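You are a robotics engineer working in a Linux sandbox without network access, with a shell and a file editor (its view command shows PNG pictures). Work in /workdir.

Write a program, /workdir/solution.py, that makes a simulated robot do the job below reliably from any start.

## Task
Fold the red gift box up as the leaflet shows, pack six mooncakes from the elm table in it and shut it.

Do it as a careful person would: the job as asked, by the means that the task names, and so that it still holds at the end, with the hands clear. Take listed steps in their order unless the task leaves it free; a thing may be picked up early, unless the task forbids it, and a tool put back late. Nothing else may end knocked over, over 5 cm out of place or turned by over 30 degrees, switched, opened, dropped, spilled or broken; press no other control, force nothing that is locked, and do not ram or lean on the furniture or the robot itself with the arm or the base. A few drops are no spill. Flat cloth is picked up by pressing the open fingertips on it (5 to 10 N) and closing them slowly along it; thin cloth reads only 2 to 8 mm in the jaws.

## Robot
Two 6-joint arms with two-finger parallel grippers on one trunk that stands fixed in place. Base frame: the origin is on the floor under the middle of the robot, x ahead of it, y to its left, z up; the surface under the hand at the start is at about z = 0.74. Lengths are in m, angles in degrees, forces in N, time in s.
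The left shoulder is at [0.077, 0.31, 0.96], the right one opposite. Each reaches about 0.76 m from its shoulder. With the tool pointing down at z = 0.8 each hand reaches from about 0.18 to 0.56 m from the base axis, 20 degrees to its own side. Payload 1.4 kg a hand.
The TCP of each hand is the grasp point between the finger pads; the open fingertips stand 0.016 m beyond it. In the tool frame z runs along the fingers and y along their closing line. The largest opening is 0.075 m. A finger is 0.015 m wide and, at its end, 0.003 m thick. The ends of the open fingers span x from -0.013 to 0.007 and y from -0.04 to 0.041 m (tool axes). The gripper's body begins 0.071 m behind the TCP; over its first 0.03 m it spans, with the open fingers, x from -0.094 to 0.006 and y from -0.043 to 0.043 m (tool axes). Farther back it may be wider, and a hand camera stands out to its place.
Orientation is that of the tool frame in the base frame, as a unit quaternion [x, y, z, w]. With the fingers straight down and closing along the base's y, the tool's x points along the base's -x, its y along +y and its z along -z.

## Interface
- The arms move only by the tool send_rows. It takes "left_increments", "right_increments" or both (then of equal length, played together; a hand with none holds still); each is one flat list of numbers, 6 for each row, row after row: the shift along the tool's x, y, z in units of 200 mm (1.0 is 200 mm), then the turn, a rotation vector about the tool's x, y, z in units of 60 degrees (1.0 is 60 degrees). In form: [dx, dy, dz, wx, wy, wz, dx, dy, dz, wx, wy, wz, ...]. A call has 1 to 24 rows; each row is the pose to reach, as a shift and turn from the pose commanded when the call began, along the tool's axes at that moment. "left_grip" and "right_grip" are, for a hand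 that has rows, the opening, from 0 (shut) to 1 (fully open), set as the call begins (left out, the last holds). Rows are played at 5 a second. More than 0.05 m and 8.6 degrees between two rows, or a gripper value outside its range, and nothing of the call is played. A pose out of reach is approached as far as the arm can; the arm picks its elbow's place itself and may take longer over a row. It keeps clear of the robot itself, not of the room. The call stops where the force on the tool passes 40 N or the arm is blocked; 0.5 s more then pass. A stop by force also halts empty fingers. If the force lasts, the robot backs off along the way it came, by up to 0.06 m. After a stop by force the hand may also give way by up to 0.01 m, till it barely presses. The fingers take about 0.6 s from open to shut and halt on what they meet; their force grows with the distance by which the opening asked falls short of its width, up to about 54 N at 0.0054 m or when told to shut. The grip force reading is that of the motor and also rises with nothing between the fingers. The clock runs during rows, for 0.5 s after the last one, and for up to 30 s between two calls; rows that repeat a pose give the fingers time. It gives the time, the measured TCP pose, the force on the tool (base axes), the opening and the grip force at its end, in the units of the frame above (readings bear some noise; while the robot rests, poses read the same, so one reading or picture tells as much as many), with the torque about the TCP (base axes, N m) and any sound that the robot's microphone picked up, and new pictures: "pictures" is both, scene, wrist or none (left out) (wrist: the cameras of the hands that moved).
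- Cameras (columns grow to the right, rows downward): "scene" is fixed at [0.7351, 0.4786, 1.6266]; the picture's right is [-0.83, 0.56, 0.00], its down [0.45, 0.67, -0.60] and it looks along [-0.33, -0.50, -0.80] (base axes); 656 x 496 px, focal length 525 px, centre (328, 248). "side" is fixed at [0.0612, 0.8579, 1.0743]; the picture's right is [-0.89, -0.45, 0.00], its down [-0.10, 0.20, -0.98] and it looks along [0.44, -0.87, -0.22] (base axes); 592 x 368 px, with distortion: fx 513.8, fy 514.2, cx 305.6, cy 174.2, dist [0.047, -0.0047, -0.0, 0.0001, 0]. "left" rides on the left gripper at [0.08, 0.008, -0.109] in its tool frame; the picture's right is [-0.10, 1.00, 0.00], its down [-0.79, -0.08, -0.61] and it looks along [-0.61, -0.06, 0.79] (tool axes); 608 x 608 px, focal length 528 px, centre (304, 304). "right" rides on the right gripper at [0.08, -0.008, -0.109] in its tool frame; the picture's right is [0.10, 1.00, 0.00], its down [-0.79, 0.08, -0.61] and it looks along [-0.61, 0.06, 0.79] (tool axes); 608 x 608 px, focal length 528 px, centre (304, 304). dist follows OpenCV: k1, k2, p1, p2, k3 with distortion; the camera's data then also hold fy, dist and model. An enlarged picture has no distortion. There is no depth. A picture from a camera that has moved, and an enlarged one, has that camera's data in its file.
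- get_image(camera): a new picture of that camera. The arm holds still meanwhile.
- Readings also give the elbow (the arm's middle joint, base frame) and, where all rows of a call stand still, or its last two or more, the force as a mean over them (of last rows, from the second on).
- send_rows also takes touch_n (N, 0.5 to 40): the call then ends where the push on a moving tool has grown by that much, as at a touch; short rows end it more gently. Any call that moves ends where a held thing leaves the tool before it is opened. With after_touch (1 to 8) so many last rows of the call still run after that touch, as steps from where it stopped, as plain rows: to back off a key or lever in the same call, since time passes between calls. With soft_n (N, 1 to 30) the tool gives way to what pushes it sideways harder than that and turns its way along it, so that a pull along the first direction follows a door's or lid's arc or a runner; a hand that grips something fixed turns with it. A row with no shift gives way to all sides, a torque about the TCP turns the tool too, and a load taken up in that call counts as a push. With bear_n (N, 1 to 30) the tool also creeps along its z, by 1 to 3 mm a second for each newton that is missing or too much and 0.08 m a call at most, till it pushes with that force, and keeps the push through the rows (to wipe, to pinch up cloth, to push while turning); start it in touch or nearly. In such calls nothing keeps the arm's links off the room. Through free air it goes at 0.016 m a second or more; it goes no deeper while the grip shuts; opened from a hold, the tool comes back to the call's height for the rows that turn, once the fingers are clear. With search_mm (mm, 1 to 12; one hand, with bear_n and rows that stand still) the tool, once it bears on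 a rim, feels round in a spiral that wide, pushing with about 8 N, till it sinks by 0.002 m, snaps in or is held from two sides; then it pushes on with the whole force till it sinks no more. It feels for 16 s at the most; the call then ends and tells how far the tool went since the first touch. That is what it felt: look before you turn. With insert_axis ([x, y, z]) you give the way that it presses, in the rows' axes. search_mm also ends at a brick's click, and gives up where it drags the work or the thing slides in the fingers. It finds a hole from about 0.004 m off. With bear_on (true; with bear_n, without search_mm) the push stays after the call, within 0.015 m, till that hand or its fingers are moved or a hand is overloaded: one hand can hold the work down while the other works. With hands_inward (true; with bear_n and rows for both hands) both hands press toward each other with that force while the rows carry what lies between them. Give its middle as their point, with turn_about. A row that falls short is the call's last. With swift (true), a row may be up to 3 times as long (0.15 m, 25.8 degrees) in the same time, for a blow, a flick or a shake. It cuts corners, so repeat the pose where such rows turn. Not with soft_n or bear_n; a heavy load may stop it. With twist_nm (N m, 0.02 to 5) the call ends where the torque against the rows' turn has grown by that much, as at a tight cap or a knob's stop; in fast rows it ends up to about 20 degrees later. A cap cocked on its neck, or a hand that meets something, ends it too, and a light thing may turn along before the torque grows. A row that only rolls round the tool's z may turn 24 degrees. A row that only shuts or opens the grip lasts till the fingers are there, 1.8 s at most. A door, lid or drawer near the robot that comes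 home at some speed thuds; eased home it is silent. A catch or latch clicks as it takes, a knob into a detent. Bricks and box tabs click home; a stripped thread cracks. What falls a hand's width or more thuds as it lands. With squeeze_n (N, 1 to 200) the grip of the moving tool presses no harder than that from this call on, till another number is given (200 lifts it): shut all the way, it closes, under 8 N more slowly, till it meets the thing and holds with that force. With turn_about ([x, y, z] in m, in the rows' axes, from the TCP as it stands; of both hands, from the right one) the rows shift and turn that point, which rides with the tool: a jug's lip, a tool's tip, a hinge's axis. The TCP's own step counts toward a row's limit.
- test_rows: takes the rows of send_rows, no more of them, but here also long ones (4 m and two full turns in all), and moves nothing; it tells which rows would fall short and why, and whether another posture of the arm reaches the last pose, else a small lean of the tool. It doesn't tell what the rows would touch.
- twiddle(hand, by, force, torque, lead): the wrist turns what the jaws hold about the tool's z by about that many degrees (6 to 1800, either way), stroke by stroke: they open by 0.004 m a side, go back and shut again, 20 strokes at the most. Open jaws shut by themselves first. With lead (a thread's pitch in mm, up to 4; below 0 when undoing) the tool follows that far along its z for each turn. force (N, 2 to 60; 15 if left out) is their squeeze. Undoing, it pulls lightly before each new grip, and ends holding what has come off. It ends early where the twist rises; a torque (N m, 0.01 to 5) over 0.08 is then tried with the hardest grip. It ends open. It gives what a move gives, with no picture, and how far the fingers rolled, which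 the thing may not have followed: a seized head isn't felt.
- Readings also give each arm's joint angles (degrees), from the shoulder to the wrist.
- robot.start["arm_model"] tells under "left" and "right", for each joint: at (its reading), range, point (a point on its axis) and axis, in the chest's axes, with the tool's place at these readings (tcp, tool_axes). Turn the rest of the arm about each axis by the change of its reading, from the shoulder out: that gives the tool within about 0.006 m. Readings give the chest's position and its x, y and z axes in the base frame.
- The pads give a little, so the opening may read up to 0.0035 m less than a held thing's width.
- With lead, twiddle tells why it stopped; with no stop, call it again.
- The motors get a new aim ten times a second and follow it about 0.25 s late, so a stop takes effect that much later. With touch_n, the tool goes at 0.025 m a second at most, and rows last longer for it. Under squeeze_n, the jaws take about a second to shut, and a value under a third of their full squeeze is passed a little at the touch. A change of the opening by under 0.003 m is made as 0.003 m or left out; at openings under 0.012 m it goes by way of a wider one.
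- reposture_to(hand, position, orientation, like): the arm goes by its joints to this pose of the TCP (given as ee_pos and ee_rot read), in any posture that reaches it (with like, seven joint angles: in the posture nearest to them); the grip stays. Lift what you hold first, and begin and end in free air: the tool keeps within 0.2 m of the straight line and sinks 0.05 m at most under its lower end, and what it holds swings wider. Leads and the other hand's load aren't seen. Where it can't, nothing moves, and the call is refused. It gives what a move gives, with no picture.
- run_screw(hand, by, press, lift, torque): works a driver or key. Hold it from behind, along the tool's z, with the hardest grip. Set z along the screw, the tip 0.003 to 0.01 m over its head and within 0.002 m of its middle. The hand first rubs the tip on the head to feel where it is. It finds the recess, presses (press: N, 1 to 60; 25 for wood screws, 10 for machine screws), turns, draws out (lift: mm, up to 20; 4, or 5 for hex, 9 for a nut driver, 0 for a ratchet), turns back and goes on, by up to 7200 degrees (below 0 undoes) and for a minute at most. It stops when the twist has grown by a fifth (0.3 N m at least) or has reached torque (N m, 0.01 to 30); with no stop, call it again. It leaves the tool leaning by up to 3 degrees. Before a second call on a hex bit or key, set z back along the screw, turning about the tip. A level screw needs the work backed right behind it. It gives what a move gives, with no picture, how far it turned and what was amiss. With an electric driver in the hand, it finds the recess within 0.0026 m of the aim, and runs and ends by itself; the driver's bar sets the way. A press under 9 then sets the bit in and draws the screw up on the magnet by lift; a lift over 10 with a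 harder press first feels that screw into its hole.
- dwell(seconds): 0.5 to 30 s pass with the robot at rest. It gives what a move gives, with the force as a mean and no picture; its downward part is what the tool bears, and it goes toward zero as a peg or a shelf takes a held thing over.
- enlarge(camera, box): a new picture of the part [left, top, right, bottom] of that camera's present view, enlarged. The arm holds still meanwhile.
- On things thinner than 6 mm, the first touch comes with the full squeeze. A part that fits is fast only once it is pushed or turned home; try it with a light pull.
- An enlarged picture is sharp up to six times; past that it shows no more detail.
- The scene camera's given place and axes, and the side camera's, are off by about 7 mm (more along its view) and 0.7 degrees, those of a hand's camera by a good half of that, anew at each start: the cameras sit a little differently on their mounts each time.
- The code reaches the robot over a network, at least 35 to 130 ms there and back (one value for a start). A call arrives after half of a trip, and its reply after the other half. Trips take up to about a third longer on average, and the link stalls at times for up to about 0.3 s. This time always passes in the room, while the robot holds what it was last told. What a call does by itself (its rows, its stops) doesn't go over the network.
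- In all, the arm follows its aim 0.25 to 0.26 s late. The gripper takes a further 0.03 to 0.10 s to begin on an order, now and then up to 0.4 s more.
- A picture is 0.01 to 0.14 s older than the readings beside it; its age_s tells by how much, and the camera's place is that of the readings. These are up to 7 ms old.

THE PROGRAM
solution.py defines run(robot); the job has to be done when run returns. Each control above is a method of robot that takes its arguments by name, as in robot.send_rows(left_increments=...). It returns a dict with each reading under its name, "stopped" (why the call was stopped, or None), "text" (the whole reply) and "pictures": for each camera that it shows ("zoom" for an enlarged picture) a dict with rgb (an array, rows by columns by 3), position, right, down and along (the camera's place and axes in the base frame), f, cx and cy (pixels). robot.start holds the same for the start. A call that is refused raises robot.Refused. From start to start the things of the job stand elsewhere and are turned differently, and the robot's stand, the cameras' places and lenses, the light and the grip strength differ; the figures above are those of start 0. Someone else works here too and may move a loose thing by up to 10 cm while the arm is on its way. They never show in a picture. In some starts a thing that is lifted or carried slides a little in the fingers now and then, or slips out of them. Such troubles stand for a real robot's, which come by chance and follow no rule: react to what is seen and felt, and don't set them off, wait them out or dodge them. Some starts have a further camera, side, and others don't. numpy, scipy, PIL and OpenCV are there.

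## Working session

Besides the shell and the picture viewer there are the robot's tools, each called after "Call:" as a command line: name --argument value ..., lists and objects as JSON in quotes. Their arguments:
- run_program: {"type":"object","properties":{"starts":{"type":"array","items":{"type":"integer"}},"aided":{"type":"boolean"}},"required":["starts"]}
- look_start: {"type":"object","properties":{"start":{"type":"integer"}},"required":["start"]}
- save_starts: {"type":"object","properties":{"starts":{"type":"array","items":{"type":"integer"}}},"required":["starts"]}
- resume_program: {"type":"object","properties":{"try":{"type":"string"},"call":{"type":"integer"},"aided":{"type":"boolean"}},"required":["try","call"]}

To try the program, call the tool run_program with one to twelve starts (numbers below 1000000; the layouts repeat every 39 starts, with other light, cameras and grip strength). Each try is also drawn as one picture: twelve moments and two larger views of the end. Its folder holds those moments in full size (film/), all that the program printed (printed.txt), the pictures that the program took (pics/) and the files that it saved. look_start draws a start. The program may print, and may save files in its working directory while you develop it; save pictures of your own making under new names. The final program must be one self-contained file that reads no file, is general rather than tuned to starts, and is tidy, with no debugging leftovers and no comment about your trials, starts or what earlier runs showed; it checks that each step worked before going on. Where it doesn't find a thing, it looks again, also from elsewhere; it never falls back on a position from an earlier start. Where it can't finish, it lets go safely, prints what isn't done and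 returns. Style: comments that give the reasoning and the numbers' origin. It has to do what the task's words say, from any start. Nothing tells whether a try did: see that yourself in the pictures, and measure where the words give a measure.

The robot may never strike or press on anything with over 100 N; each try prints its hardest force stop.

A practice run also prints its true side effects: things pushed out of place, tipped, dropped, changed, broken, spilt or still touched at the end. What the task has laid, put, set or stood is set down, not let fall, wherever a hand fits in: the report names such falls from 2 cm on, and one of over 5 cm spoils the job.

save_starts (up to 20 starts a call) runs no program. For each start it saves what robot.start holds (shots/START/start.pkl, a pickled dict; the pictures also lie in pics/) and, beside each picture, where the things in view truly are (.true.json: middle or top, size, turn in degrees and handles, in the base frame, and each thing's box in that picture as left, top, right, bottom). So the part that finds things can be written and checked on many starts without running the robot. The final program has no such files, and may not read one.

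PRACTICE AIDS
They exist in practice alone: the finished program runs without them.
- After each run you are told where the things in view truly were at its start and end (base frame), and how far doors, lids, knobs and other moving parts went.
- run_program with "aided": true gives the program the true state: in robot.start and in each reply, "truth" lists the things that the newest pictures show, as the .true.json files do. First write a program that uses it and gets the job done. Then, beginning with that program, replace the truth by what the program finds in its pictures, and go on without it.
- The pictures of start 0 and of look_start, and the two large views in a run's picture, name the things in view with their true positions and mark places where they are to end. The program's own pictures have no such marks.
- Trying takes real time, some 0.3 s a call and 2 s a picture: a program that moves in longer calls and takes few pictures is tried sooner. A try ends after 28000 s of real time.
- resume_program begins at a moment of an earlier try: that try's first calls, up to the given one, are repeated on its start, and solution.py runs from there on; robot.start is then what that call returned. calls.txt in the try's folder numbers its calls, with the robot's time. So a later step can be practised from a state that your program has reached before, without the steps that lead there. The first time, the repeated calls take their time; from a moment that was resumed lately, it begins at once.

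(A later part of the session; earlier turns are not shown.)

```bash
cd /workdir; cat dev/vis.py dev/est.py dev/flat.py dev/rig0.py dev/rig1.py
```

```text
# The blank in its own frame (m): origin under the middle of the floor panel, y toward the lid.
CARD = 0.0027
HALF_OUTLINE = np.array([
    (0, 285.6), (75.5, 285.6), (87, 253.1), (92.5, 253.1), (92.5, 245.9), (125, 233.5), (125, 157.4),
    (117.9, 143.5), (110.7, 132.9), (101.9, 124.4), (96.9, 122.1), (92.6, 121.1), (92.6, 115.3),
    (96.4, 115.3), (96.4, 70.7), (99.9, 70.7), (99.9, 118.8), (125.6, 118.8), (135.6, 98.9),
    (135.6, 70.7), (137.5, 70.7), (137.5, -70.7), (135.6, -70.7), (135.6, -104.8), (125.7, -124.8),
    (100, -124.8), (100, -70.7), (97.9, -70.7), (97.9, -117), (94.1, -117), (90.9, -162),
    (70.6, -162), (69.1, -164.9), (37.4, -164.9), (35.9, -162), (0, -162)]) / 1000
HALF_SLOT = np.array([(35, -65.9), (35, -70.7), (71.5, -70.7), (71.5, -65.9), (35, -65.9)]) / 1000


def redness(rgb):
    """log(R B / G^2): about 1.2 on the card, 0 on grey, below 0 on wood and pastry."""
    c = np.log(cv2.GaussianBlur(rgb.astype(np.float32), (0, 0), 0.8) + 6)
    return c[..., 0] + c[..., 2] - 2 * c[..., 1]


def sample(image, pixels):
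    p = np.asarray(pixels, np.float32)
    flat = p.reshape(-1, p.shape[-2], 2) if p.ndim > 2 else p[None]
    out = cv2.remap(image, flat[..., 0], flat[..., 1], cv2.INTER_LINEAR, borderMode=cv2.BORDER_REPLICATE)
    return out.reshape(p.shape[:-1] + image.shape[2:])


def outline_points(spacing=0.004):
    pts, out, seg = [], [], []
    k = 0
    for line in (HALF_OUTLINE, HALF_SLOT):
        for a, b in zip(line[:-1], line[1:]):
            length = np.linalg.norm(b - a)
            n = int(length / spacing)
            d = (b - a) / length
            for s in (np.arange(n) + 0.5) / max(n, 1):
                for m in (1, -1):
                    p = a + s * (b - a)
                    pts.append((m * p[0], p[1], CARD)); out.append((-m * d[1], d[0], 0)); seg.append(k)
            k += 1
    return np.array(pts), np.array(out), np.array(seg)


def finger_apex(view, guess):
    """The pixel of a fingertip's top in a hand picture, near a guess; None where it isn't clear."""
    red = cv2.GaussianBlur(view.rgb[..., 0].astype(np.float32), (0, 0), 0.7)
    u, v = np.round(guess).astype(int)
    left, top = u - 55, v - 45
    patch = cv2.resize(red[top:v + 60, left:u + 55], None, fx=4, fy=4, interpolation=cv2.INTER_LINEAR)
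    dark, bright = np.percentile(patch[-80:], 8), np.percentile(patch[:160], 10)
    if bright < 1.5 * dark + 15:
        return None
    _, labels, stats, _ = cv2.connectedComponentsWithStats((patch < (dark + bright) / 2).astype(np.uint8))
    rows, columns = np.nonzero(labels == 1 + stats[1:, cv2.CC_STAT_AREA].argmax())
    first = rows.min()
    cap = (rows >= first + 16) & (rows < first + 32)
    if first == 0 or not cap.any() or not 24 < cap.sum() / 16 < 80:
        return None
    # The cap's area gives its top more finely than its first row does.
    height = np.count_nonzero(rows < first + 24) / (cap.sum() / 16)
    return np.array([left + (columns[cap].mean() + 0.5) / 4 - 0.5, top + (first + 24 - height) / 4 - 0.5])


# ---------------------------------------------------------------------------------------------
# What the robot knows: one Gaussian over the arms' errors, the cameras' mounts and the box.

APEX = np.array([4.8, 2.0, 16.0]) * MM   # a shut finger's top as its camera sees it, tool axes


class Belief:
    def __init__(self):
        spreads = {"scene": [0.008, 0.008, 0.015, 0.012, 0.012, 0.012],
                   "box": [0.1, 0.1, 0.0005, 0.001, 0.001, 0.5],
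                   "folds": [0.002] * len(CREASES)}
        for side in SIDES:
            spreads[side, "zero"] = np.radians([0.7] * 6)
            spreads[side, "sag"] = np.radians([0, 0.04, 0.05, 0.15, 0.15, 0])
            spreads[side, "play"] = np.radians([0.15, 0.2, 0.15, 0.2, 0.25, 0.25])
            spreads[side, "mount"] = [0.004, 0.004, 0.008, 0.007, 0.007, 0.007]
        ends = np.cumsum([len(v) for v in spreads.values()])
        self.part = {k: np.arange(e - len(v), e) for (k, v), e in zip(spreads.items(), ends)}
        self.spread = np.concatenate(list(spreads.values())) + 1e-7
        self.x = np.zeros(ends[-1])
        self.P = np.diag(self.spread ** 2)
        for side in SIDES:
            self[side, "sag"] = np.radians([0, 0.04, 0.05, 0.12, 0.1, 0])

    def __getitem__(self, key):
        return self.x[self.part[key]]

    def __setitem__(self, key, value):
        self.x[self.part[key]] = value

    def forget(self, index, spread):
        self.P[index, :] = self.P[:, index] = 0
        self.P[index, index] = np.square(spread)

    def loosen(self, index, spread):
        self.P[index, index] += np.square(spread)

    def box(self):
        b = self["box"]
        return pose(rot([b[3], b[4], 0]) @ rot(b[5] * Z), b[:3])

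    def folds(self):
        return dict(zip(CREASES, np.degrees(self["folds"])))

    def crease(self, name):
        return self.part["folds"][CREASES.index(name)]

    def joint_errors(self, hand, q):
        side = hand.side
        return np.degrees(self[side, "zero"] + self[side, "play"]
                          + self[side, "sag"] * hand.chain.weight_torques(q))

    def camera(self, view):
        """A picture's true camera pose, and each unknown's effect on it as (index, v, w) twists."""
        if view.hand is None:
            key, T, twists = "scene", view.T @ nudge(self["scene"]), []
        else:
            side, chain = view.hand.side, view.hand.chain
            key, q = (side, "mount"), view.q + self.joint_errors(view.hand, view.q)
            T = chain.forward(q) @ view.mount @ nudge(self[key])
            load = chain.weight_torques(view.q)
            twists = [(self.part[side, name][j], gain * np.cross(p, a), gain * a)
                      for j, (p, a) in enumerate(zip(*chain.lines(q)))
                      for name, gain in (("zero", 1), ("play", 1), ("sag", load[j]))]
        for k, a in enumerate(T[:3, :3].T):
            twists += [(self.part[key][k], a, 0 * a), (self.part[key][k + 3], np.cross(T[:3, 3], a), a)]
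        return T, twists

    def solve(self, measure, prior, rounds=3):
        """Gauss-Newton from the present mean; measure() gives weighted residuals and slopes."""
        information = np.linalg.inv(self.P / np.outer(self.spread, self.spread))
        for _ in range(rounds):
            r, J = measure()
            J = J * self.spread
            H = information + J.T @ J
            self.x = self.x - self.spread * np.linalg.solve(H, J.T @ r + information @ ((self.x - prior) / self.spread))
        return np.linalg.inv(H) * np.outer(self.spread, self.spread)

    def see_fingertips(self, view):
        """Tie the hand's camera to the fingers by the pixels of their open tips."""
        key = (view.hand.side, "mount")
        tips = np.array([APEX * [1, s, 1] + s * view.width / 2 * Y for s in (1, -1)])
        found = [finger_apex(view, p) for p in view.project(tips, view.mount @ nudge(self[key]))]
        if found[0] is None or found[1] is None:
            return False

        def residuals(six):
            return (view.project(tips, view.mount @ nudge(six)) - found).ravel() / 0.6

        def measure():
            J = np.zeros((4, len(self.x)))
            r = residuals(self[key])
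            J[:, self.part[key]] = np.array([residuals(self[key] + 1e-6 * e) - r for e in np.eye(6)]).T / 1e-6
            return r, J

        prior = self.x.copy()
        P = self.solve(measure, prior)
        if np.abs(residuals(self[key])).max() > 2.5:
            self.x = prior
            return False
        self.P = P
        return True

    def slopes(self, view, points, panels, normals):
        """Pixels of points of the blank, and how each unknown moves them along image normals."""
        T, twists = self.camera(view)
        B, placed = self.box(), fold(self.folds())
        motions = np.array([B @ placed[name] for name in NAMES])
        world = np.einsum("nij,nj->ni", motions[panels, :3, :3], points) + motions[panels, :3, 3]
        local = apply(inverse(T), world)
        depth = np.maximum(local[:, 2:], 1e-3)
        g = np.hstack([normals, -(normals * local[:, :2]).sum(1, keepdims=True) / depth]) * view.f / depth
        g = g @ T[:3, :3].T
        moment = np.cross(world, g)
        J = np.zeros((len(points), len(self.x)))
        for index, v, w in twists:
            J[:, index] = -(g @ v + moment @ w)
        J[:, self.part["box"]] = np.hstack([g, np.cross(world - B[:3, 3], g)])
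        for name in CREASES:
            _, point, axis, _ = PANELS[name]
            M = motions[NAMES.index(name)]
            carried = np.array([name in lineage(other) for other in NAMES])[panels]
            J[:, self.crease(name)] = carried * (np.cross(world - apply(M, point), g) @ (M[:3, :3] @ axis))
        return view.project(world, T), J


def finger_mask(belief, view):
    m = np.zeros(view.rgb.shape[:2], np.uint8)
    if view.hand is not None:
        C = view.mount @ nudge(belief[view.hand.side, "mount"])
        for s in (1, -1):
            pts = np.array([(7, -1, 18), (7, 6, 18), (-10, -1, 18), (-10, 6, 18), (8, -1, -60), (8, 28, -60), (-94, -1, -55), (-94, 28, -55)]) * MM
            pts = (pts + Y * view.width / 2) * [1, s, 1]
            cv2.fillConvexPoly(m, cv2.convexHull(view.project(pts, C).astype(np.int32)), 1)
        m[int(view.project([0.012, 0, -0.05], C)[1]):] = 1
    return m


def see_flat(belief, view, ranges=(24, 12, 8, 5, 3, 2)):
    red, mask = redness(view.rgb), finger_mask(belief, view)
    prior = belief.x.copy()
    size = np.array(view.rgb.shape[1::-1])
    pts = EDGE_AT + CARD * Z
    for reach in ranges:
        T, _ = belief.camera(view)
        placed = fold(belief.folds()); B = belief.box()
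        M = np.array([B @ placed[n] for n in NAMES])[EDGE_PANEL]
        at = lambda q: view.project(np.einsum("nij,nj->ni", M[:, :3, :3], q) + M[:, :3, 3], T)
        p = at(pts); t = at(pts + np.cross(EDGE_OUT, Z) * MM) - p
        n = np.stack([-t[:, 1], t[:, 0]], 1) / np.linalg.norm(t, axis=1)[:, None]
        n *= np.sign(((at(pts + EDGE_OUT * MM) - p) * n).sum(1))[:, None]
        s = np.arange(-reach - 2, reach + 2.01, 0.5)
        px = np.clip(p[:, None] + n[:, None] * s[None, :, None], -10, 1000)
        pr, mk = sample(red, px), sample(mask, px)
        g = (pr[:, :-8] - pr[:, 8:]) * (mk[:, :-8] == 0) * (mk[:, 8:] == 0) * (pr[:, :-8] > 0.6)
        k, val = g.argmax(1), g.max(1)
        ok = (p > 5).all(1) & (p < size - 5).all(1) & (val > 0.45) & (sample(mask, np.clip(p, -10, 1000)) == 0)
        w = np.clip(g - val[:, None] * 0.6, 0, None) * (abs(np.arange(g.shape[1])[None] - k[:, None]) < 6)
        e = (p + n * ((w * s[4:-4]).sum(1) / (w.sum(1) + 1e-9))[:, None])[ok]
        if ok.sum() < 10:
            belief.x = prior
            return 0, 9
        def measure():
            q, J = belief.slopes(view, pts[ok], EDGE_PANEL[ok], n[ok])
            r = ((q - e) * n[ok]).sum(1)
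            w = 1 / (max(1.5, reach / 3) * np.sqrt(1 + (r / max(0.7, reach / 3)) ** 2))
            measure.r = r
            return r * w, J * w[:, None]
        P = belief.solve(measure, prior)
    belief.P = P
    return int(ok.sum()), float(np.median(abs(measure.r)))
import pickle
class H:
    pass
class Rig:
    def __init__(self,robot,saved=None):
        self.robot=robot; self.log=[]; self.n=0
        s=robot.start
        self.h={}
        if saved:
            saved=pickle.loads(saved); self.__dict__.update({k:v for k,v in saved.items() if k!='h'})
            b=Belief(); b.__dict__=self.b; self.b=b
            for k,d in list(self.cams.items()): v=View.__new__(View); v.__dict__=d; self.cams[k]=v
        else:
            self.model=s['arm_model']; self.chest=pose(np.array(s['chest axes']).T,s['chest position'])
        for side in SIDES:
            h=H(); h.side=side; h.chain=Chain(self.model[side],self.chest); self.h[side]=h
        self.take(s)
        for side in SIDES:
            self.h[side].cmd=saved['h'][side] if saved else self.h[side].read.copy()
        self.out=open('out.txt','w')
    def say(self,*a):
        print(self.n,*[np.round(x,4).tolist() if isinstance(x,(np.ndarray,float,np.floating)) else x for x in a],file=self.out,flush=True)
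    def checkpoint(self,name):
        d={k:v for k,v in self.__dict__.items() if k not in('robot','log','h','out','last')}
        d['h']={s:self.h[s].cmd for s in SIDES}
        d['b']=d['b'].__dict__; d['cams']={k:v.__dict__ for k,v in d['cams'].items()}; pickle.dump(d,open('cp_%s.pkl'%name,'wb')); self.say('checkpoint',name,'call',self.n)
    def take(self,r):
        self.last=r
        for side,h in self.h.items():
            if side+'_ee_pos' in r:
                h.read=pose(Rotation.from_quat(r[side+'_ee_rot']).as_matrix(),r[side+'_ee_pos'])
                h.q=np.array(r[side+'_joint angles'])[h.chain.used]
                h.force=np.array(r.get(side+'_mean force',r[side+'_ft_force'])); h.width=r[side+'_width']; h.torque=np.array(r[side+'_wrist_torque'])
    def call(self,name,**kw):
        r=getattr(self.robot,name)(**kw); self.n+=1
        self.take(r)
        if r.get('stopped'): self.say('STOPPED',r['stopped'])
        for k in r:
            if 'sound' in k or 'heard' in k: self.say(k,r[k])
        self.log.append(dict(B=getattr(self,'B',None),rest=dict(getattr(self,'rest',{})),now=dict(getattr(self,'now',{})),n=self.n,name=name,kw=kw,r={k:v for k,v in r.items() if k!='pictures'},cmd={s:h.cmd.copy() for s,h in self.h.items()},read={s:h.read.copy() for s,h in self.h.items()},q={s:h.q.copy() for s,h in self.h.items()}))
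        return r
    def dump(self):
        pickle.dump(self.log,open('log.pkl','wb'))
    def line(self,A,B,step=0.03,deg=7.0):
        d,a=gap(A,B); n=max(1,int(np.ceil(max(d/step,a/deg))))
        return [blend(A,B,(k+1)/n) for k in range(n)]
    def play(self,paths,grips=None,pictures='none',**kw):
        n=max(len(p) for p in paths.values())
        paths={s:list(p)+[p[-1]]*(n-len(p)) for s,p in paths.items()}
        for k in range(0,n,24):
            args=dict(kw); 
            for s,p in paths.items():
                h=self.h[s]; back=inverse(h.cmd); rows=[]
                for T in p[k:k+24]:
                    D=back@T; rows+=list(D[:3,3]/0.2)+list(rotvec(D[:3,:3])/np.radians(60))
                args[s+'_increments']=[float(v) for v in rows]
                h.cmd=p[k:k+24][-1].copy()
                if grips and s in grips and k==0: args[s+'_grip']=grips[s]
            if k+24>=n and pictures!='none': args['pictures']=pictures
            r=self.call('send_rows',**args)
            if r['stopped'] or any('out of reach' in k for k in r):
                for s in paths: self.h[s].cmd=self.h[s].read.copy()
                break
        return r
    def go(self,side,*targets,step=0.03,deg=7.0,grip=None,hold=0,**kw):
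        path=[];A=self.h[side].cmd
        for T in targets:
            m=self.h[side].chain.margin(T)
            if m<0: self.say('UNREACHABLE',side,T[:3,3],m)
            path+=self.line(A,T,step,deg);A=T
        return self.play({side:path+[A]*hold},None if grip is None else {side:grip},**kw)
    def radial(self,side,p,tilt=0,roll=0,lean=0):
        c=self.h[side].chain
        u=np.array(p,float)-c.point[0];u[2]=0;u=unit(u)
        R=turn(u,lean)@aim(u*np.sin(np.radians(tilt))-Z*np.cos(np.radians(tilt)),-u)@turn(Z,roll)
        return pose(R,p)
def truth_box(r):
    for t in r['truth']:
        if t['name']=='red gift box': return pose(turn(Z,t['yaw']),[t['centre'][0],t['centre'][1],0.74])
def angles(r):
    return {t['name'][13:]:t['now'] for t in r.get('truth',[]) if 'now' in t}

KJ=np.array([80,80,80,10,10,10.])
TIP=pose(None,[0,0,0.016])
def P(R,x,y,z): return pose(R,np.array([x,y,z])/1000)
def dirn(az,tilt):
    a,t=np.radians([az,tilt]); return np.array([np.cos(a)*np.sin(t),np.sin(a)*np.sin(t),-np.cos(t)])
def hor(az): return dirn(az,90)
class Short(Exception): pass
class Rig2(Rig):
    def view(self,cam,r=None):
        r=r or self.last; v=View(r['pictures'][cam]); v.hand=None
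        if cam in SIDES:
            h=self.h[cam]; v.hand=h; v.q=h.chain.joints(h.read); v.mount=inverse(h.read)@v.T; v.width=h.width
        return v
    def fresh(self,side):
        i=self.b.part[side,'play']; self.b.x[i]=0; self.b.forget(i,self.b.spread[i])
    def calibrate(self):
        b=self.b=Belief(); B=truth_box(self.robot.start)
        b['box']=[*B[:3,3],0,0,np.arctan2(B[1,0],B[0,0])]; b.forget(b.part['box'],[.001,.001,.0005,.001,.001,.005])
        self.B=B
        for side,sg in (('left',1),('right',-1)):
            self.go(side,self.radial(side,[0.25,0.4*sg,0.95]))
        for side,sg in (('left',1),('right',-1)):
            for (y,z,tilt,roll) in ((40-sg*110,200,15,0),(40-sg*60,170,25,50*sg),(40-sg*110,130,15,-40*sg)):
                p=apply(B,[0,y/1000,z/1000]); p[0]=min(p[0],0.42)
                self.go(side,self.radial(side,p,tilt,roll),grip=1,hold=1,pictures='wrist')
                self.fresh(side); v=self.view(side)
                self.say(side,b.see_fingertips(v),see_flat(b,v),np.degrees(b[side,'zero']).round(1),(b[side,'mount']*1000).round(1))
            self.fresh(side)
            self.go(side,self.radial(side,[0.25,0.4*sg,0.95]))
        self.B=b.box()
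    def corr(self,side,T,sign):
        h=self.h[side]; q=h.chain.joints(T)
        if q is None: raise RuntimeError('unreachable %s %s'%(side,T[:3,3]))
        return h.chain.forward(q+sign*self.b.joint_errors(h,q))
    def w(self,side,T,F=(0,0,0),off=(0,0,0)):
        c=self.h[side].chain; W=self.corr(side,self.B@T@inverse(TIP),-1); q=c.joints(W); p,a=c.lines(q)
        return c.forward(q+np.degrees(np.cross(a,apply(W,TIP[:3,3]+off)-p)@(self.B[:3,:3]@np.array(F,float))/KJ))
    def at(self,side): return inverse(self.B)@self.corr(side,self.h[side].read,1)@TIP
    def check(self,r):
        bad=[v for k,v in r.items() if 'out of reach' in k]
        if bad: self.say('SHORT',bad); self.call('get_image',camera='scene'); raise Short()
    def mv(self,side,*Ts,quiet=False,**kw):
        r=self.go(side,*[self.w(side,T) for T in Ts],**kw); self.check(r)
        if not quiet: self.rep(side,r,Ts[-1])
        return r
    def push(self,side,T,F,step=0.008,hold=1,off=(0,0,0),**kw):
        r=self.go(side,self.w(side,T,F,off),step=step,hold=hold,**kw); self.check(r); self.rep(side,r,T); return r
    def rep(self,side,r,T):
        a=self.at(side); tb=truth_box(r) if 'truth' in r else None
        self.say(side[0],(T[:3,3]*1000).round().astype(int),'err',((a-T)[:3,3]*1000).round(1),'F',(self.B[:3,:3].T@self.h[side].force).round(1),'M',(self.B[:3,:3].T@self.h[side].torque).round(2),'rot',np.degrees(rotvec(a[:3,:3]@T[:3,:3].T)).round(1),'w',round(self.h[side].width*1000,1),r.get(side+'_grasp_force'),{k:round(v) for k,v in angles(r).items() if abs(v)>0.5} or '',*(['box',((inverse(self.B)@tb)[:2,3]*1000).round().astype(int),round(angle_about(self.B[:3,0],tb[:3,0],Z)),[t['tilt'] for t in r['truth'] if t['name']=='red gift box'][0]] if tb is not None else []))
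    def zoom(self,p,half=0.12,cam='scene'):
        v=View(self.robot.start['pictures'][cam]) if cam in self.robot.start.get('pictures',{}) and not hasattr(self,'cams') else self.cams[cam]
        w=apply(self.B,np.array(p)/1000); c=v.project(w); s=half*v.f/np.linalg.norm(w-v.T[:3,3])
        return self.call('enlarge',camera=cam,box=[float(x) for x in (c[0]-s*1.3,c[1]-s,c[0]+s*1.3,c[1]+s)])
    def keepcams(self):
        self.cams={k:{a:b for a,b in v.items() if a!='rgb'} for k,v in self.robot.start['pictures'].items()}
        self.cams={k:View(v) for k,v in self.cams.items()}
def start(robot):
    g=Rig2(robot,SAVED)
    if SAVED is None: g.keepcams(); g.calibrate(); g.checkpoint('cal')
    return g
def run(robot):
    g=start(robot)
    try: work(g)
    except Short: pass
    finally: g.dump()
def both(g,paths,tag='',**kw):
    """paths: side -> list of (T,F,off) in box frame"""
    P_={}
    for s,p in paths.items():
        A=g.h[s].cmd; out=[]
        for T,F,off in p:
            W=g.w(s,T,F,off); out+=g.line(A,W,kw.get('step',0.02),6); A=W
        P_[s]=out
    kw.pop('step',None)
    hold=kw.pop('hold',0); n=max(len(p) for p in P_.values())
    for s,p in P_.items():
        if len(p)<n:
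            q=[g.h[s].cmd]+p; P_[s]=[blend(q[min(int(u),len(p)-1)],q[min(int(u),len(p)-1)+1],u-min(int(u),len(p)-1)) for u in np.linspace(0,len(p),n+1)[1:]]
        P_[s]=P_[s]+P_[s][-1:]*hold
    r=g.play(P_,**kw); g.check(r)
    o=[tag]
    for s,p in paths.items():
        a=g.at(s); T=p[-1][0]
        o+=[s[0],'err',((a-T)[:3,3]*1000).round().astype(int),'F',est_force(g,s).round().astype(int)]
    tb=truth_box(r) if 'truth' in r else None
    if tb is not None: o+=['box',((inverse(g.B)@tb)[:2,3]*1000).round().astype(int),round(angle_about(g.B[:3,0],tb[:3,0],Z))]+[(round(t['centre'][2]*1000-741),t['tilt']) for t in r['truth'] if t['name']=='red gift box']
    g.say(*o,short(angles(r)))
    return r
def short(a): return ' '.join('%s=%d'%(''.join(w[0] for w in k.split()) if ' ' in k else k,round(v)) for k,v in sorted(a.items()) if abs(v)>0.5)
def est_force(g,s):
    h=g.h[s]; c=h.chain; q=c.joints(h.read); p,a=c.lines(q); J=np.cross(a,apply(h.read,TIP[:3,3])-p)
    w=1/np.array([.5,.5,.5,.1,.1,.1]); tau=KJ*np.radians(c.joints(h.cmd)-q)
    return g.B[:3,:3].T@np.linalg.lstsq(J*w[:,None],tau*w,rcond=None)[0]
```

```bash
cd /workdir; cat dev/rig2.py dev/sk.py dev/e20.py; cat dev/x.sh dev/y.sh dev/last.sh dev/mk.sh
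```

```text
class Short(Exception):
    pass


class Key:
    """A pose of the fingertips in the box frame, and what holds there."""

    def __init__(self, T, width=0.0, force=(0, 0, 0), at=(0, 0, 0), folds=None, touch=()):
        self.T, self.width, self.folds, self.touch = T, width, folds or {}, touch
        self.force, self.at = np.array(force, float), np.array(at, float)

    def but(self, shift=(0, 0, 0), back=0.0, **changes):
        other = copy.copy(self)
        other.T = pose(None, shift) @ self.T @ pose(None, -back * Z)
        other.__dict__.update(changes)
        return other


def heading(azimuth, tilt=90):
    a, t = np.radians([azimuth, tilt])
    return np.array([np.cos(a) * np.sin(t), np.sin(a) * np.sin(t), -np.cos(t)])


def on_panel(name, along, out, up=0.0):
    """A point of the flat blank by its place along a crease, out from it and over the card's middle."""
    _, point, axis, _ = PANELS[name]
    return point + along * axis + out * np.cross(Z, axis) + up * Z


def grasp(name, along, out, slant, flip):
    """The fingers on a flat panel's faces, pointing at its crease and slanted along it."""
    axis = PANELS[name][2]
    z = turn(Z, slant) @ np.cross(axis, Z)
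    return pose(np.column_stack([np.cross(flip * Z, z), flip * Z, z]), on_panel(name, along, out))


class Cell(Rig):
    def view(self,cam,r=None):
        r=r or self.last; v=View(r['pictures'][cam]); v.hand=None
        if cam in SIDES:
            h=self.h[cam]; v.hand=h; v.q=h.chain.joints(h.read); v.mount=inverse(h.read)@v.T; v.width=h.width
        return v

    def take(self,r):
        Rig.take(self,r)
        if not hasattr(self,'now'): self.now={}
        self.now.update(true_folds(r))

    def truly(self, side, T, sign=1):
        """From the tool pose that is read to the true one, or back."""
        h = self.h[side]
        q = h.chain.joints(T)
        return None if q is None else h.chain.forward(q + sign * self.b.joint_errors(h, q))

    def at(self, side):
        return inverse(self.B) @ self.truly(side, self.h[side].read) @ TIP

    def angles_for(self, side, key, exact=True):
        """True and commanded joint angles for a key: the soft joints give its force by their lag."""
        h = self.h[side]
        W = self.B @ key.T
        q = h.chain.joints(W @ inverse(TIP))
        if q is None:
            return None, None
        command = q - self.b.joint_errors(h, q) if exact else q
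        if np.any(key.force):
            p, a = h.chain.lines(q)
            torques = np.cross(a, apply(W, key.at) - p) @ self.B[:3, :3] @ key.force
            command = command + np.degrees(torques / STIFFNESS)
        return q, command

    def balls(self, side, q, width):
        chain = self.h[side].chain
        return np.vstack([hand_balls(chain.forward(q) @ TIP, width), arm_balls(chain, q)])

    def body(self, side):
        h = self.h[side]
        return np.vstack([coarse(self.balls(side, h.chain.joints(T), h.width)) for T in (h.read, h.cmd)])

    def placed(self, folds):
        key = tuple(round({**self.rest, **folds}.get(name, 0)) for name in CREASES)
        if key not in self.cache:
            self.cache[key] = fold(dict(zip(CREASES, key)))
        return self.cache[key]

    def room(self, side, keys, enough=-9.0, explain=False):
        """The smallest margin along these keys, 1 where all is ample, and the balls that they sweep."""
        chain, worst, swept, why = self.h[side].chain, 9.0, [], None
        for key in keys:
            q, command = self.angles_for(side, key, False)
            if q is None:
                return (-9.0, 'reach') if explain else (-9.0, None)
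            both = np.array([q, command])
            spare = np.minimum(both - chain.range[:, 0], chain.range[:, 1] - both).min(0)
            margins = {'joints': ((spare - [3, 3, 12, 3, 8, 3]) / [12, 12, 25, 12, 12, 12]).min()}
            margins['lag'] = (20.5 - abs(command - q).max()) / 4
            if min(margins.values()) > enough:
                balls = self.balls(side, q, key.width)
                aimed = self.balls(side, command, key.width) if np.any(key.force) else balls
                swept += [coarse(balls), coarse(aimed)]
                local = np.column_stack([apply(inverse(self.B), balls[:, :3]), balls[:, 3]])[:-8]
                # The fingers' ends are meant to touch; farther back an error of angle counts for more.
                back = np.linalg.norm(local[:, :3] - key.T[:3, 3], axis=1) - key.width / 2
                need = np.interp(back, [0.01, 0.1], [0.002, 0.012])
                rest = np.ones(len(local), bool)
                rest[:12] = rest[36:48] = False
                margins['trunk'] = (from_trunk(aimed[:-8]) - 0.006) / 0.02
                margins['table'] = ((local[:, 2] - local[:, 3]) / need)[rest].min()
                if len(self.things):
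                    margins['things'] = between(balls[:-6], self.things) / 0.02
                for name, motion in self.placed(key.folds).items():
                    d = from_panel(name, motion, local) / need
                    margins[name] = d[2 * len(FINGER):].min() if name in key.touch else d[rest].min() if key.touch else d.min()
            if min(margins.values()) < worst:
                worst = min(margins.values()); why = min(margins, key=margins.get), keys.index(key)
            if worst < enough:
                break
        if explain: return round(worst,2), why
        return worst, np.vstack(swept) if swept else None

    def rank(self, make, grid, sides=SIDES, top=12, must=True):
        """The roomiest ways to do a step, of all that the grid of its parameters spans."""
        found, enough = [], -1.5
        for side, *values in itertools.product(sides, *grid):
            keys = make(*values)
            worst, swept = self.room(side, keys, enough)
            if worst > enough:
                found.append((min(worst, 1) + 0.1 * min(worst, 2), side, values, keys, swept))
                if len(found) > top:
                    found = sorted(found, key=lambda f: -f[0])[:top]
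                    enough = max(enough, min(found[-1][0] / 1.1, 0.99))
        if not found and must: self.say('NOTHING'); raise Short()
        return sorted(found, key=lambda f: -f[0])

    def check(self,r):
        bad=[v for k,v in r.items() if 'out of reach' in k]
        if bad: self.say('SHORT',bad); self.call('get_image',camera='scene'); raise Short()

    def joint_path(self, side, ends, step=0.03, turn_step=7.0, joint_step=20):
        """Rows through commanded joint angles."""
        h = self.h[side]
        path, q = [], h.chain.joints(h.cmd)
        for end in ends:
            probe = [h.chain.forward(q + (end - q) * u) for u in np.linspace(0, 1, 7)]
            d, a = np.max([gap(A, B) for A, B in zip(probe, probe[1:])], 0) * 6
            count = max(1, int(np.ceil(max(d / step, a / turn_step, abs(end - q).max() / joint_step))))
            path += [h.chain.forward(q + (end - q) * (k + 1) / count) for k in range(count)]
            q = end
        return path

    def do(self, side, *keys, step=0.02, turn_step=6.0, joint_step=20, grip=None, hold=0, tag=None, **options):
        ends = [self.angles_for(side, key)[1] for key in keys]
        if any(e is None for e in ends): self.say('UNREACHABLE',tag); raise Short()
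        path = self.joint_path(side, ends, step, turn_step, joint_step)
        r = self.play({side: path + path[-1:] * int(hold)}, None if grip is None else {side: min(grip / JAWS, 1)}, **options)
        self.check(r)
        if tag is not None: self.report(side, keys[-1], tag)
        return r

    def report(self, side, key, tag):
        r=self.last; tb=truth_box(r) if 'truth' in r else None
        o=[tag,side[0],'err',((self.at(side)-key.T)[:3,3]*1000).round().astype(int),'F',est_force(self,side).round().astype(int),'w',round(self.h[side].width*1000),round(r.get(side+'_grasp_force',0))]
        if tb is not None: o+=['box',((inverse(self.B)@tb)[:2,3]*1000).round().astype(int),round(angle_about(self.B[:3,0],tb[:3,0],Z))]+[(round(t['centre'][2]*1000-741),t['tilt']) for t in r['truth'] if t['name']=='red gift box']
        self.say(*o,short(angles(r)))

    def travel(self, side, key, grip=None, **options):
        """To a key through free air: straight by the joints where that is clear, else over the top."""
        h = self.h[side]
        here, other = self.at(side), self.body(SIDES[side == "left"])
        width = max(h.width, key.width)
        best = None
        for height, aside in itertools.product((0, 0.08, 0.13, 0.19, 0.25), (0, 0.12)):
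            stops = [Key(T, width).but((0, 0, max(height - T[2, 3], 0))) for T in (here, key.T)]
            if aside:
                middle = (self.B @ stops[0].T)[:3, 3] / 2 + (self.B @ stops[1].T)[:3, 3] / 2
                stops.insert(1, Key(inverse(self.B) @ self.radial(side, [min(middle[0], 0.4), 0.3 * np.sign(h.chain.point[0, 1]), max(middle[2], 0.88)]), width))
            ends = [self.angles_for(side, k)[1] for k in stops + [key]]
            stops, ends = [k for k, e in zip(stops, ends) if e is not None], [e for e in ends if e is not None]
            path = self.joint_path(side, ends, 0.02, 12)
            probes = [Key(inverse(self.B) @ self.truly(side, T) @ TIP, width) for T in path[1:-2]] or [key]
            worst, swept = self.room(side, probes)
            score = min(worst, between(swept, other) / 0.06, 0.8) - height - aside if swept is not None else -9
            if best is None or score > best[0]:
                best = score, stops, height, aside
            if score > 0.79 - height - aside:
                break
        if best[0] < 0: self.say('TIGHT TRAVEL',side,best[0],best[2:])
        return self.do(side, *best[1], key, step=0.04, turn_step=7.5, grip=key.width if grip is None else grip, **options)

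    def park(self, side):
        sign = np.sign(self.h[side].chain.point[0, 1])
        self.travel(side, Key(inverse(self.B) @ self.radial(side, [0.3, 0.36 * sign, 0.93]), self.h[side].width))

    def sync(self, *cams):
        for cam in cams or ('scene',):
            r = self.call('get_image', camera=cam)
            if truth_box(r) is not None: self.B = truth_box(r)
        self.rest.update(self.now); self.say('sync',self.B[:2,3],round(np.degrees(np.arctan2(self.B[1,0],self.B[0,0]))),' '.join('%s=%d'%(ABBR[k],round(v)) for k,v in self.rest.items() if abs(v)>0.5))

    def zoom(self,p=(0,0,0),half=0.16,cam='scene'):
        v=self.cams[cam]; w=apply(self.B,np.array(p)/1000); c=v.project(w); s=half*v.f/np.linalg.norm(w-v.T[:3,3])
        return self.call('enlarge',camera=cam,box=[float(x) for x in (max(c[0]-s*1.3,0),max(c[1]-s,0),min(c[0]+s*1.3,2*v.centre[0]),min(c[1]+s,2*v.centre[1]))])

    calibrate=Rig2.calibrate; fresh=Rig2.fresh; keepcams=Rig2.keepcams

TRUE={'front wall':'front','wall top':'rim','inner wall':'inner','back wall':'back','lid':'lid','lid flap':'flap'}
for n_,s_ in (('right',1),('left',-1)): TRUE.update({n_+' side':('side',s_),n_+' front ear':('front ear',s_),n_+' back ear':('back ear',s_),n_+' lid wing':('wing',s_)})
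ABBR={v:(''.join(w[0] for w in k.split()) if ' ' in k else k) for k,v in TRUE.items()}
def true_folds(r): return {TRUE[k]:v for k,v in angles(r).items()}
def run(robot):
    g=Cell(robot,SAVED); g.cache={}
    if SAVED is None: g.keepcams(); g.calibrate()
    if not hasattr(g,'rest'): g.rest={}
    if not hasattr(g,'things'): g.things=np.zeros((0,4))
    if SAVED is None:
        g.things=np.array([[*t['centre'],0.027] for t in robot.start['truth'] if t['name']=='mooncake']); g.checkpoint('cal')
    import time; t0=time.time()
    try: work(g)
    except Short: pass
    finally: g.say('real',round(time.time()-t0),'cpu',round(time.process_time())); g.cache={}; g.checkpoint('end'); g.dump()


LENGTH = {"side": 0.041, "inner": 0.04, "flap": 0.0325, "wing": 0.033}
SLANTS = [0, -12, 12, -25, 25, -35, 35, -45, 45]


def kind(name):
    return name if isinstance(name, str) else name[0]


def bent(name, angle):
    return {"rim": angle / 2, "inner": angle / 2} if name == "inner" else {name: angle}


def section(name, angle, out, up=-CARD / 2):
    """A point of a bent panel in the plane across its crease, as (outward + i upward) from the crease."""
    root = (6.7 * MM * np.exp(0.5j * np.radians(angle))) if name == "inner" else 0
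    return root + (out + 1j * up) * np.exp(1j * np.radians(angle))


class Pinch:
    """One fingertip pins the parent panel near the crease while the other finger folds the panel."""

    def __init__(self, name, rest, along, slant, flip):
        self.name, self.rest, self.along = name, rest, along
        self.root = "rim" if name == "inner" else name
        self.parent, point, self.axis, _ = PANELS[self.root]
        self.R = (about(point, turn(self.axis, 90)) @ grasp(self.root, along, 0, slant, flip))[:3, :3]
        self.spread = np.sign(self.R[:, 1] @ np.cross(Z, self.axis)) * Y
        self.raised = 0.004 * abs(np.sin(np.radians(slant)))
        self.inside = min(0.066 - self.edge(rest).real, 0.044)
        self.off = 0.0
        self.high = self.seen(self.edge(rest), -2).imag

    def edge(self, angle):
        return section(self.name, angle, LENGTH[kind(self.name)])

    def seen(self, point, roll):
        """A point from the pinning fingertip, as (along the jaws + i up the fingers)."""
        return (point + self.inside - 0.5j * CARD) * np.exp(-1j * np.radians(roll))

    def key(self, angle, roll, press, width=None, share=0.0):
        if width is None and angle - roll <= 90:
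            width = self.seen(self.edge(angle), roll).real
        elif width is None:
            width = self.seen(section(self.name, angle, 0), angle).imag / np.sin(np.radians(roll - angle))
        pin = on_panel(self.root, self.along, self.off - self.inside, CARD / 2 + self.raised)
        T = pose(turn(self.axis, roll) @ self.R, pin) @ pose(None, self.spread * width / 2)
        return Key(T, width, -press * Z, self.spread * width * (share - 0.5), bent(self.name, angle), (self.parent, self.root, self.name))

    def astride(self, press):
        return self.key(self.rest, -2, press, min(self.key(self.rest, -2, 0).width + 0.009, JAWS), 0.5)

    def carried(self, roll):
        """The panel's angle while its edge stays where it first met the pad."""
        angles = np.arange(roll - 5, roll + 90, 0.5)
        return angles[np.abs(self.seen(self.edge(angles), roll).imag - self.high).argmin()]

    def lifting(self, roll):
        return self.key(self.carried(roll), roll, np.interp(roll, [14, 36], [24, 14]))

    def felt(self, roll, width):
        """Take in the jaws' width: the pinning fingertip may have crept toward the crease."""
        touch = (width + 1j * self.high) * np.exp(1j * np.radians(roll)) + 0.5j * CARD
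        angles = np.arange(0, 90, 0.5)
        angle = angles[np.abs(self.edge(angles).imag - touch.imag).argmin()]
        self.inside = touch.real - self.edge(angle).real
        return angle

    def over(self, goal, most):
        """Carry the edge until it is steep enough to slide up the pad, then close on the panel's face."""
        rolls = np.arange(-2, most + 0.1, 2)
        roll = next((r for r in rolls if self.carried(r) - r >= 48), rolls[-1])
        first = self.carried(roll)
        keys = [self.key(self.carried(r), r, 15) for r in np.arange(roll, 0, -10)[::-1]]
        for angle in np.linspace(first, goal, 2 + int((goal - first) / 18))[1:]:
            behind = self.seen(section(self.name, max(angle, 115), 0.6 * LENGTH[kind(self.name)]), 0)
            share = np.clip((angle - first) / max(115 - first, 10), 0, 1)
            keys.append(self.key(angle, roll + share * (min(np.angle(behind, deg=True), most) - roll), 11))
        return keys


def land(g, side, key, tag=None):
    free = key.but(force=0 * Z)
    g.do(side, free.but((0, 0, 0.005)), free.but((0, 0, -0.010)), step=0.012)
    g.do(side, key, joint_step=2.5, tag=tag)


def pinch(g, name, goal, alongs=(-55, -25, 0, 25, 55), sides=SIDES, wait=10):
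    total = lambda folds: sum(folds.get(n, 0) for n in bent(name, 0))
    rest = round(total(g.rest))
    lifting = rest < 23
    if rest < 4: goal, mosts, slants = 22 * len(bent(name, 0)), [13 * len(bent(name, 0))], (0, 8, 16, 24)
    elif lifting: goal, mosts, slants = 55, (36, 30, 24), (0, 12, 24, 32)
    else: mosts, slants = (32, 24, 18), (0, 12, 24, 32)

    def make(most, *how):
        p = Pinch(name, rest, *how)
        keys = [p.lifting(most), p.lifting(most / 2)] if lifting else p.over(goal, most)[::-3]
        first = p.astride(24 if lifting else 15)
        return keys + [first, first.but((0, 0, 0.055), force=0 * Z)]

    for most, slant in itertools.product(mosts, slants):
        found = g.rank(make, [[most], np.array(alongs) * MM, {slant, -slant}, [1, -1]], sides, must=False)
        if found and found[0][0] > 0.4: break
    else: g.say('no pinch', name); raise Short()
    score, side, values, keys, _ = found[0]
    p = Pinch(name, rest, *values[1:]); g.say('pinch', name, side, np.round(values,3), score, g.room(side, keys, explain=True))
    g.park(SIDES[side == 'left'])
    g.travel(side, keys[-1], pictures='wrist')
    land(g, side, keys[-2])
    key = p.key(rest, -2, 24 if lifting else 15, share=0.55)
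    squeeze = (18 if rest < 4 else 14) if lifting else 6
    if rest < 38:
        g.do(side, key, grip=key.width - 0.016, squeeze_n=squeeze, hold=5)
        p.off = g.h[side].width + 0.001 - key.width; p.inside += p.off; g.say('off', p.off)
    if lifting:
        roll, angle = -2, rest
        while roll < most and angle < goal - 1 and p.inside > -0.006:
            roll = next((r for r in np.arange(roll + 1, min(roll + 7, most)) if p.carried(r) >= goal), min(roll + 7, most))
            key = p.lifting(roll)
            r = g.do(side, key, grip=0.02, squeeze_n=squeeze, joint_step=2.5)
            angle = p.felt(roll, g.h[side].width + 0.001); g.report(side, key, 'roll %d felt %d inside %d' % (roll, angle, p.inside * 1000))
            if r['stopped']: break
        good, back = p.inside > -0.006 and not r['stopped'], []
    else:
        keys = p.over(goal, most)
        for key in keys:
            r = g.do(side, key, grip=key.width - (0.0015 if total(key.folds) > 55 else 0.005), squeeze_n=11, joint_step=2.5, hold=1)
            if r['stopped']: break
        good, back = not r['stopped'], [k for k in keys[-2::-1] if total(k.folds) > 0.55 * goal][1::2]
    if good:
        g.call('dwell', seconds=wait); g.report(side, key, 'held')
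        for key in back:
            g.do(side, key.but(force=0.7 * key.force), grip=key.width, joint_step=4)
    g.do(side, key.but((0, 0, 0.003), force=0 * Z), grip=g.h[side].width + 0.004, squeeze_n=200, turn_step=8, step=0.03)
    g.do(side, key.but((0, 0, 0.003), force=0 * Z, back=0.05), grip=min(key.width + 0.02, JAWS)); g.sync(side)


def pressing(g, side, x, y, tilt, swing, roll, press=18):
    """A shut hand bearing on the flat card, leaning back toward its own shoulder."""
    point = np.array([x, y, CARD])
    out = point - apply(inverse(g.B), g.h[side].chain.point[0])
    azimuth = np.degrees(np.arctan2(out[1], out[0])) + swing
    R = aim(heading(azimuth, tilt), -heading(azimuth + roll))
    T = pose(R, point + 0.004 * Z * np.hypot(*R[2, :2]))
    return [Key(T, 0, -press * Z, touch=("floor", "back", "front", "lid"))]


def with_holder(g, found, spots, press=18):
    """The best pair of a way to do a step and a place for the other hand to hold the blank down."""
    best = None
    for side in {f[1] for f in found}:
        other = SIDES[side == "left"]
        holds = g.rank(lambda spot, *v: pressing(g, other, *spot, *v, press), [np.array(spots) * MM, [10, 22, 33], [-35, 0, 35], [0, -60, 60, 180]], [other], top=150, must=False)
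        for f, hold in itertools.product([f for f in found if f[1] == side], holds):
            if best is None or min(f[0], hold[0]) > best[0]:
                apart = between(f[4], hold[4])
                score = min(f[0], hold[0], apart / 0.06)
                if best is None or score > best[0]:
                    best = score, f, hold, apart
    g.say('pair', best[0], best[1][:3], best[2][:3], best[3])
    return best[1], best[2]


def hold_down(g, hold):
    side, key = hold[1], hold[3][0]
    g.travel(side, key.but((0, 0, 0.06), force=0 * Z, touch=()))
    land(g, side, key, 'hold')


def let_up(g, hold):
    side, key = hold[1], hold[3][0]
    g.do(side, key.but(force=0 * Z), key.but((0, 0, 0.06), force=0 * Z))


def work(g):
    g.things=np.array([[*t['centre'],0.027] for t in g.robot.start['truth'] if t['name']=='mooncake']).reshape(-1,4)
    for s in (-1,1):
        for k in range(6):
            if g.rest.get(('side',s),0)>72: break
            pinch(g,('side',s),135)
    g.sync()
#!/bin/bash
# x.sh experiment.py [checkpoint.pkl] -> solution.py
cd /workdir
if [ -n "$2" ]; then python3 -c "print('SAVED=',open('$2','rb').read())" > /tmp/saved.py; else echo "SAVED=None" > /tmp/saved.py; fi
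dev/mk.sh dev/core.py dev/model.py dev/shape.py dev/vis.py dev/est.py dev/flat.py /tmp/saved.py dev/rig0.py dev/rig1.py dev/rig2.py $1
#!/bin/bash
# y.sh experiment.py runNumber call
cd /workdir
python3 - "$2" "$3" <<'P'
import sys,glob,pickle,re
d=glob.glob('runs/%03d_*'%int(sys.argv[1]))[0]; n=int(sys.argv[2])
cps=glob.glob(d+'/cp_*.pkl')
if cps: cp=pickle.load(open(cps[0],'rb'))
else: cp=pickle.loads(eval(re.search(r'^SAVED= ?(.*)$',open(d+'/solution.py').read(),re.M).group(1)))
e=[e for e in pickle.load(open(d+'/log.pkl','rb')) if e['n']==n][0]
cp['h']=e['cmd']; cp['n']=n
cp.update({k:e[k] for k in('B','rest','now') if k in e})
pickle.dump(cp,open('/tmp/cp.pkl','wb')); print(d)
P
dev/x.sh "$1" /tmp/cp.pkl
#!/bin/bash
# show out.txt of the newest run and a montage of its pictures matching pattern $1
cd /workdir; d=$(ls -d runs/* | sort -V | tail -1); echo $d; cat $d/out.txt | sed 's/np.float64//g' | cut -c1-220; tail -5 $d/printed.txt
f=$(ls $d/pics/*.png | grep -v /000_ | grep -E "${1:-.}")
[ -n "$f" ] && python3 dev/mont.py view/a.png ${2:-4} ${3:-480} $f
#!/bin/bash
# usage: mk.sh file... ; concatenates into solution.py
cd /workdir; cat "$@" > solution.py; python3 -c "import ast;ast.parse(open('solution.py').read())"
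```

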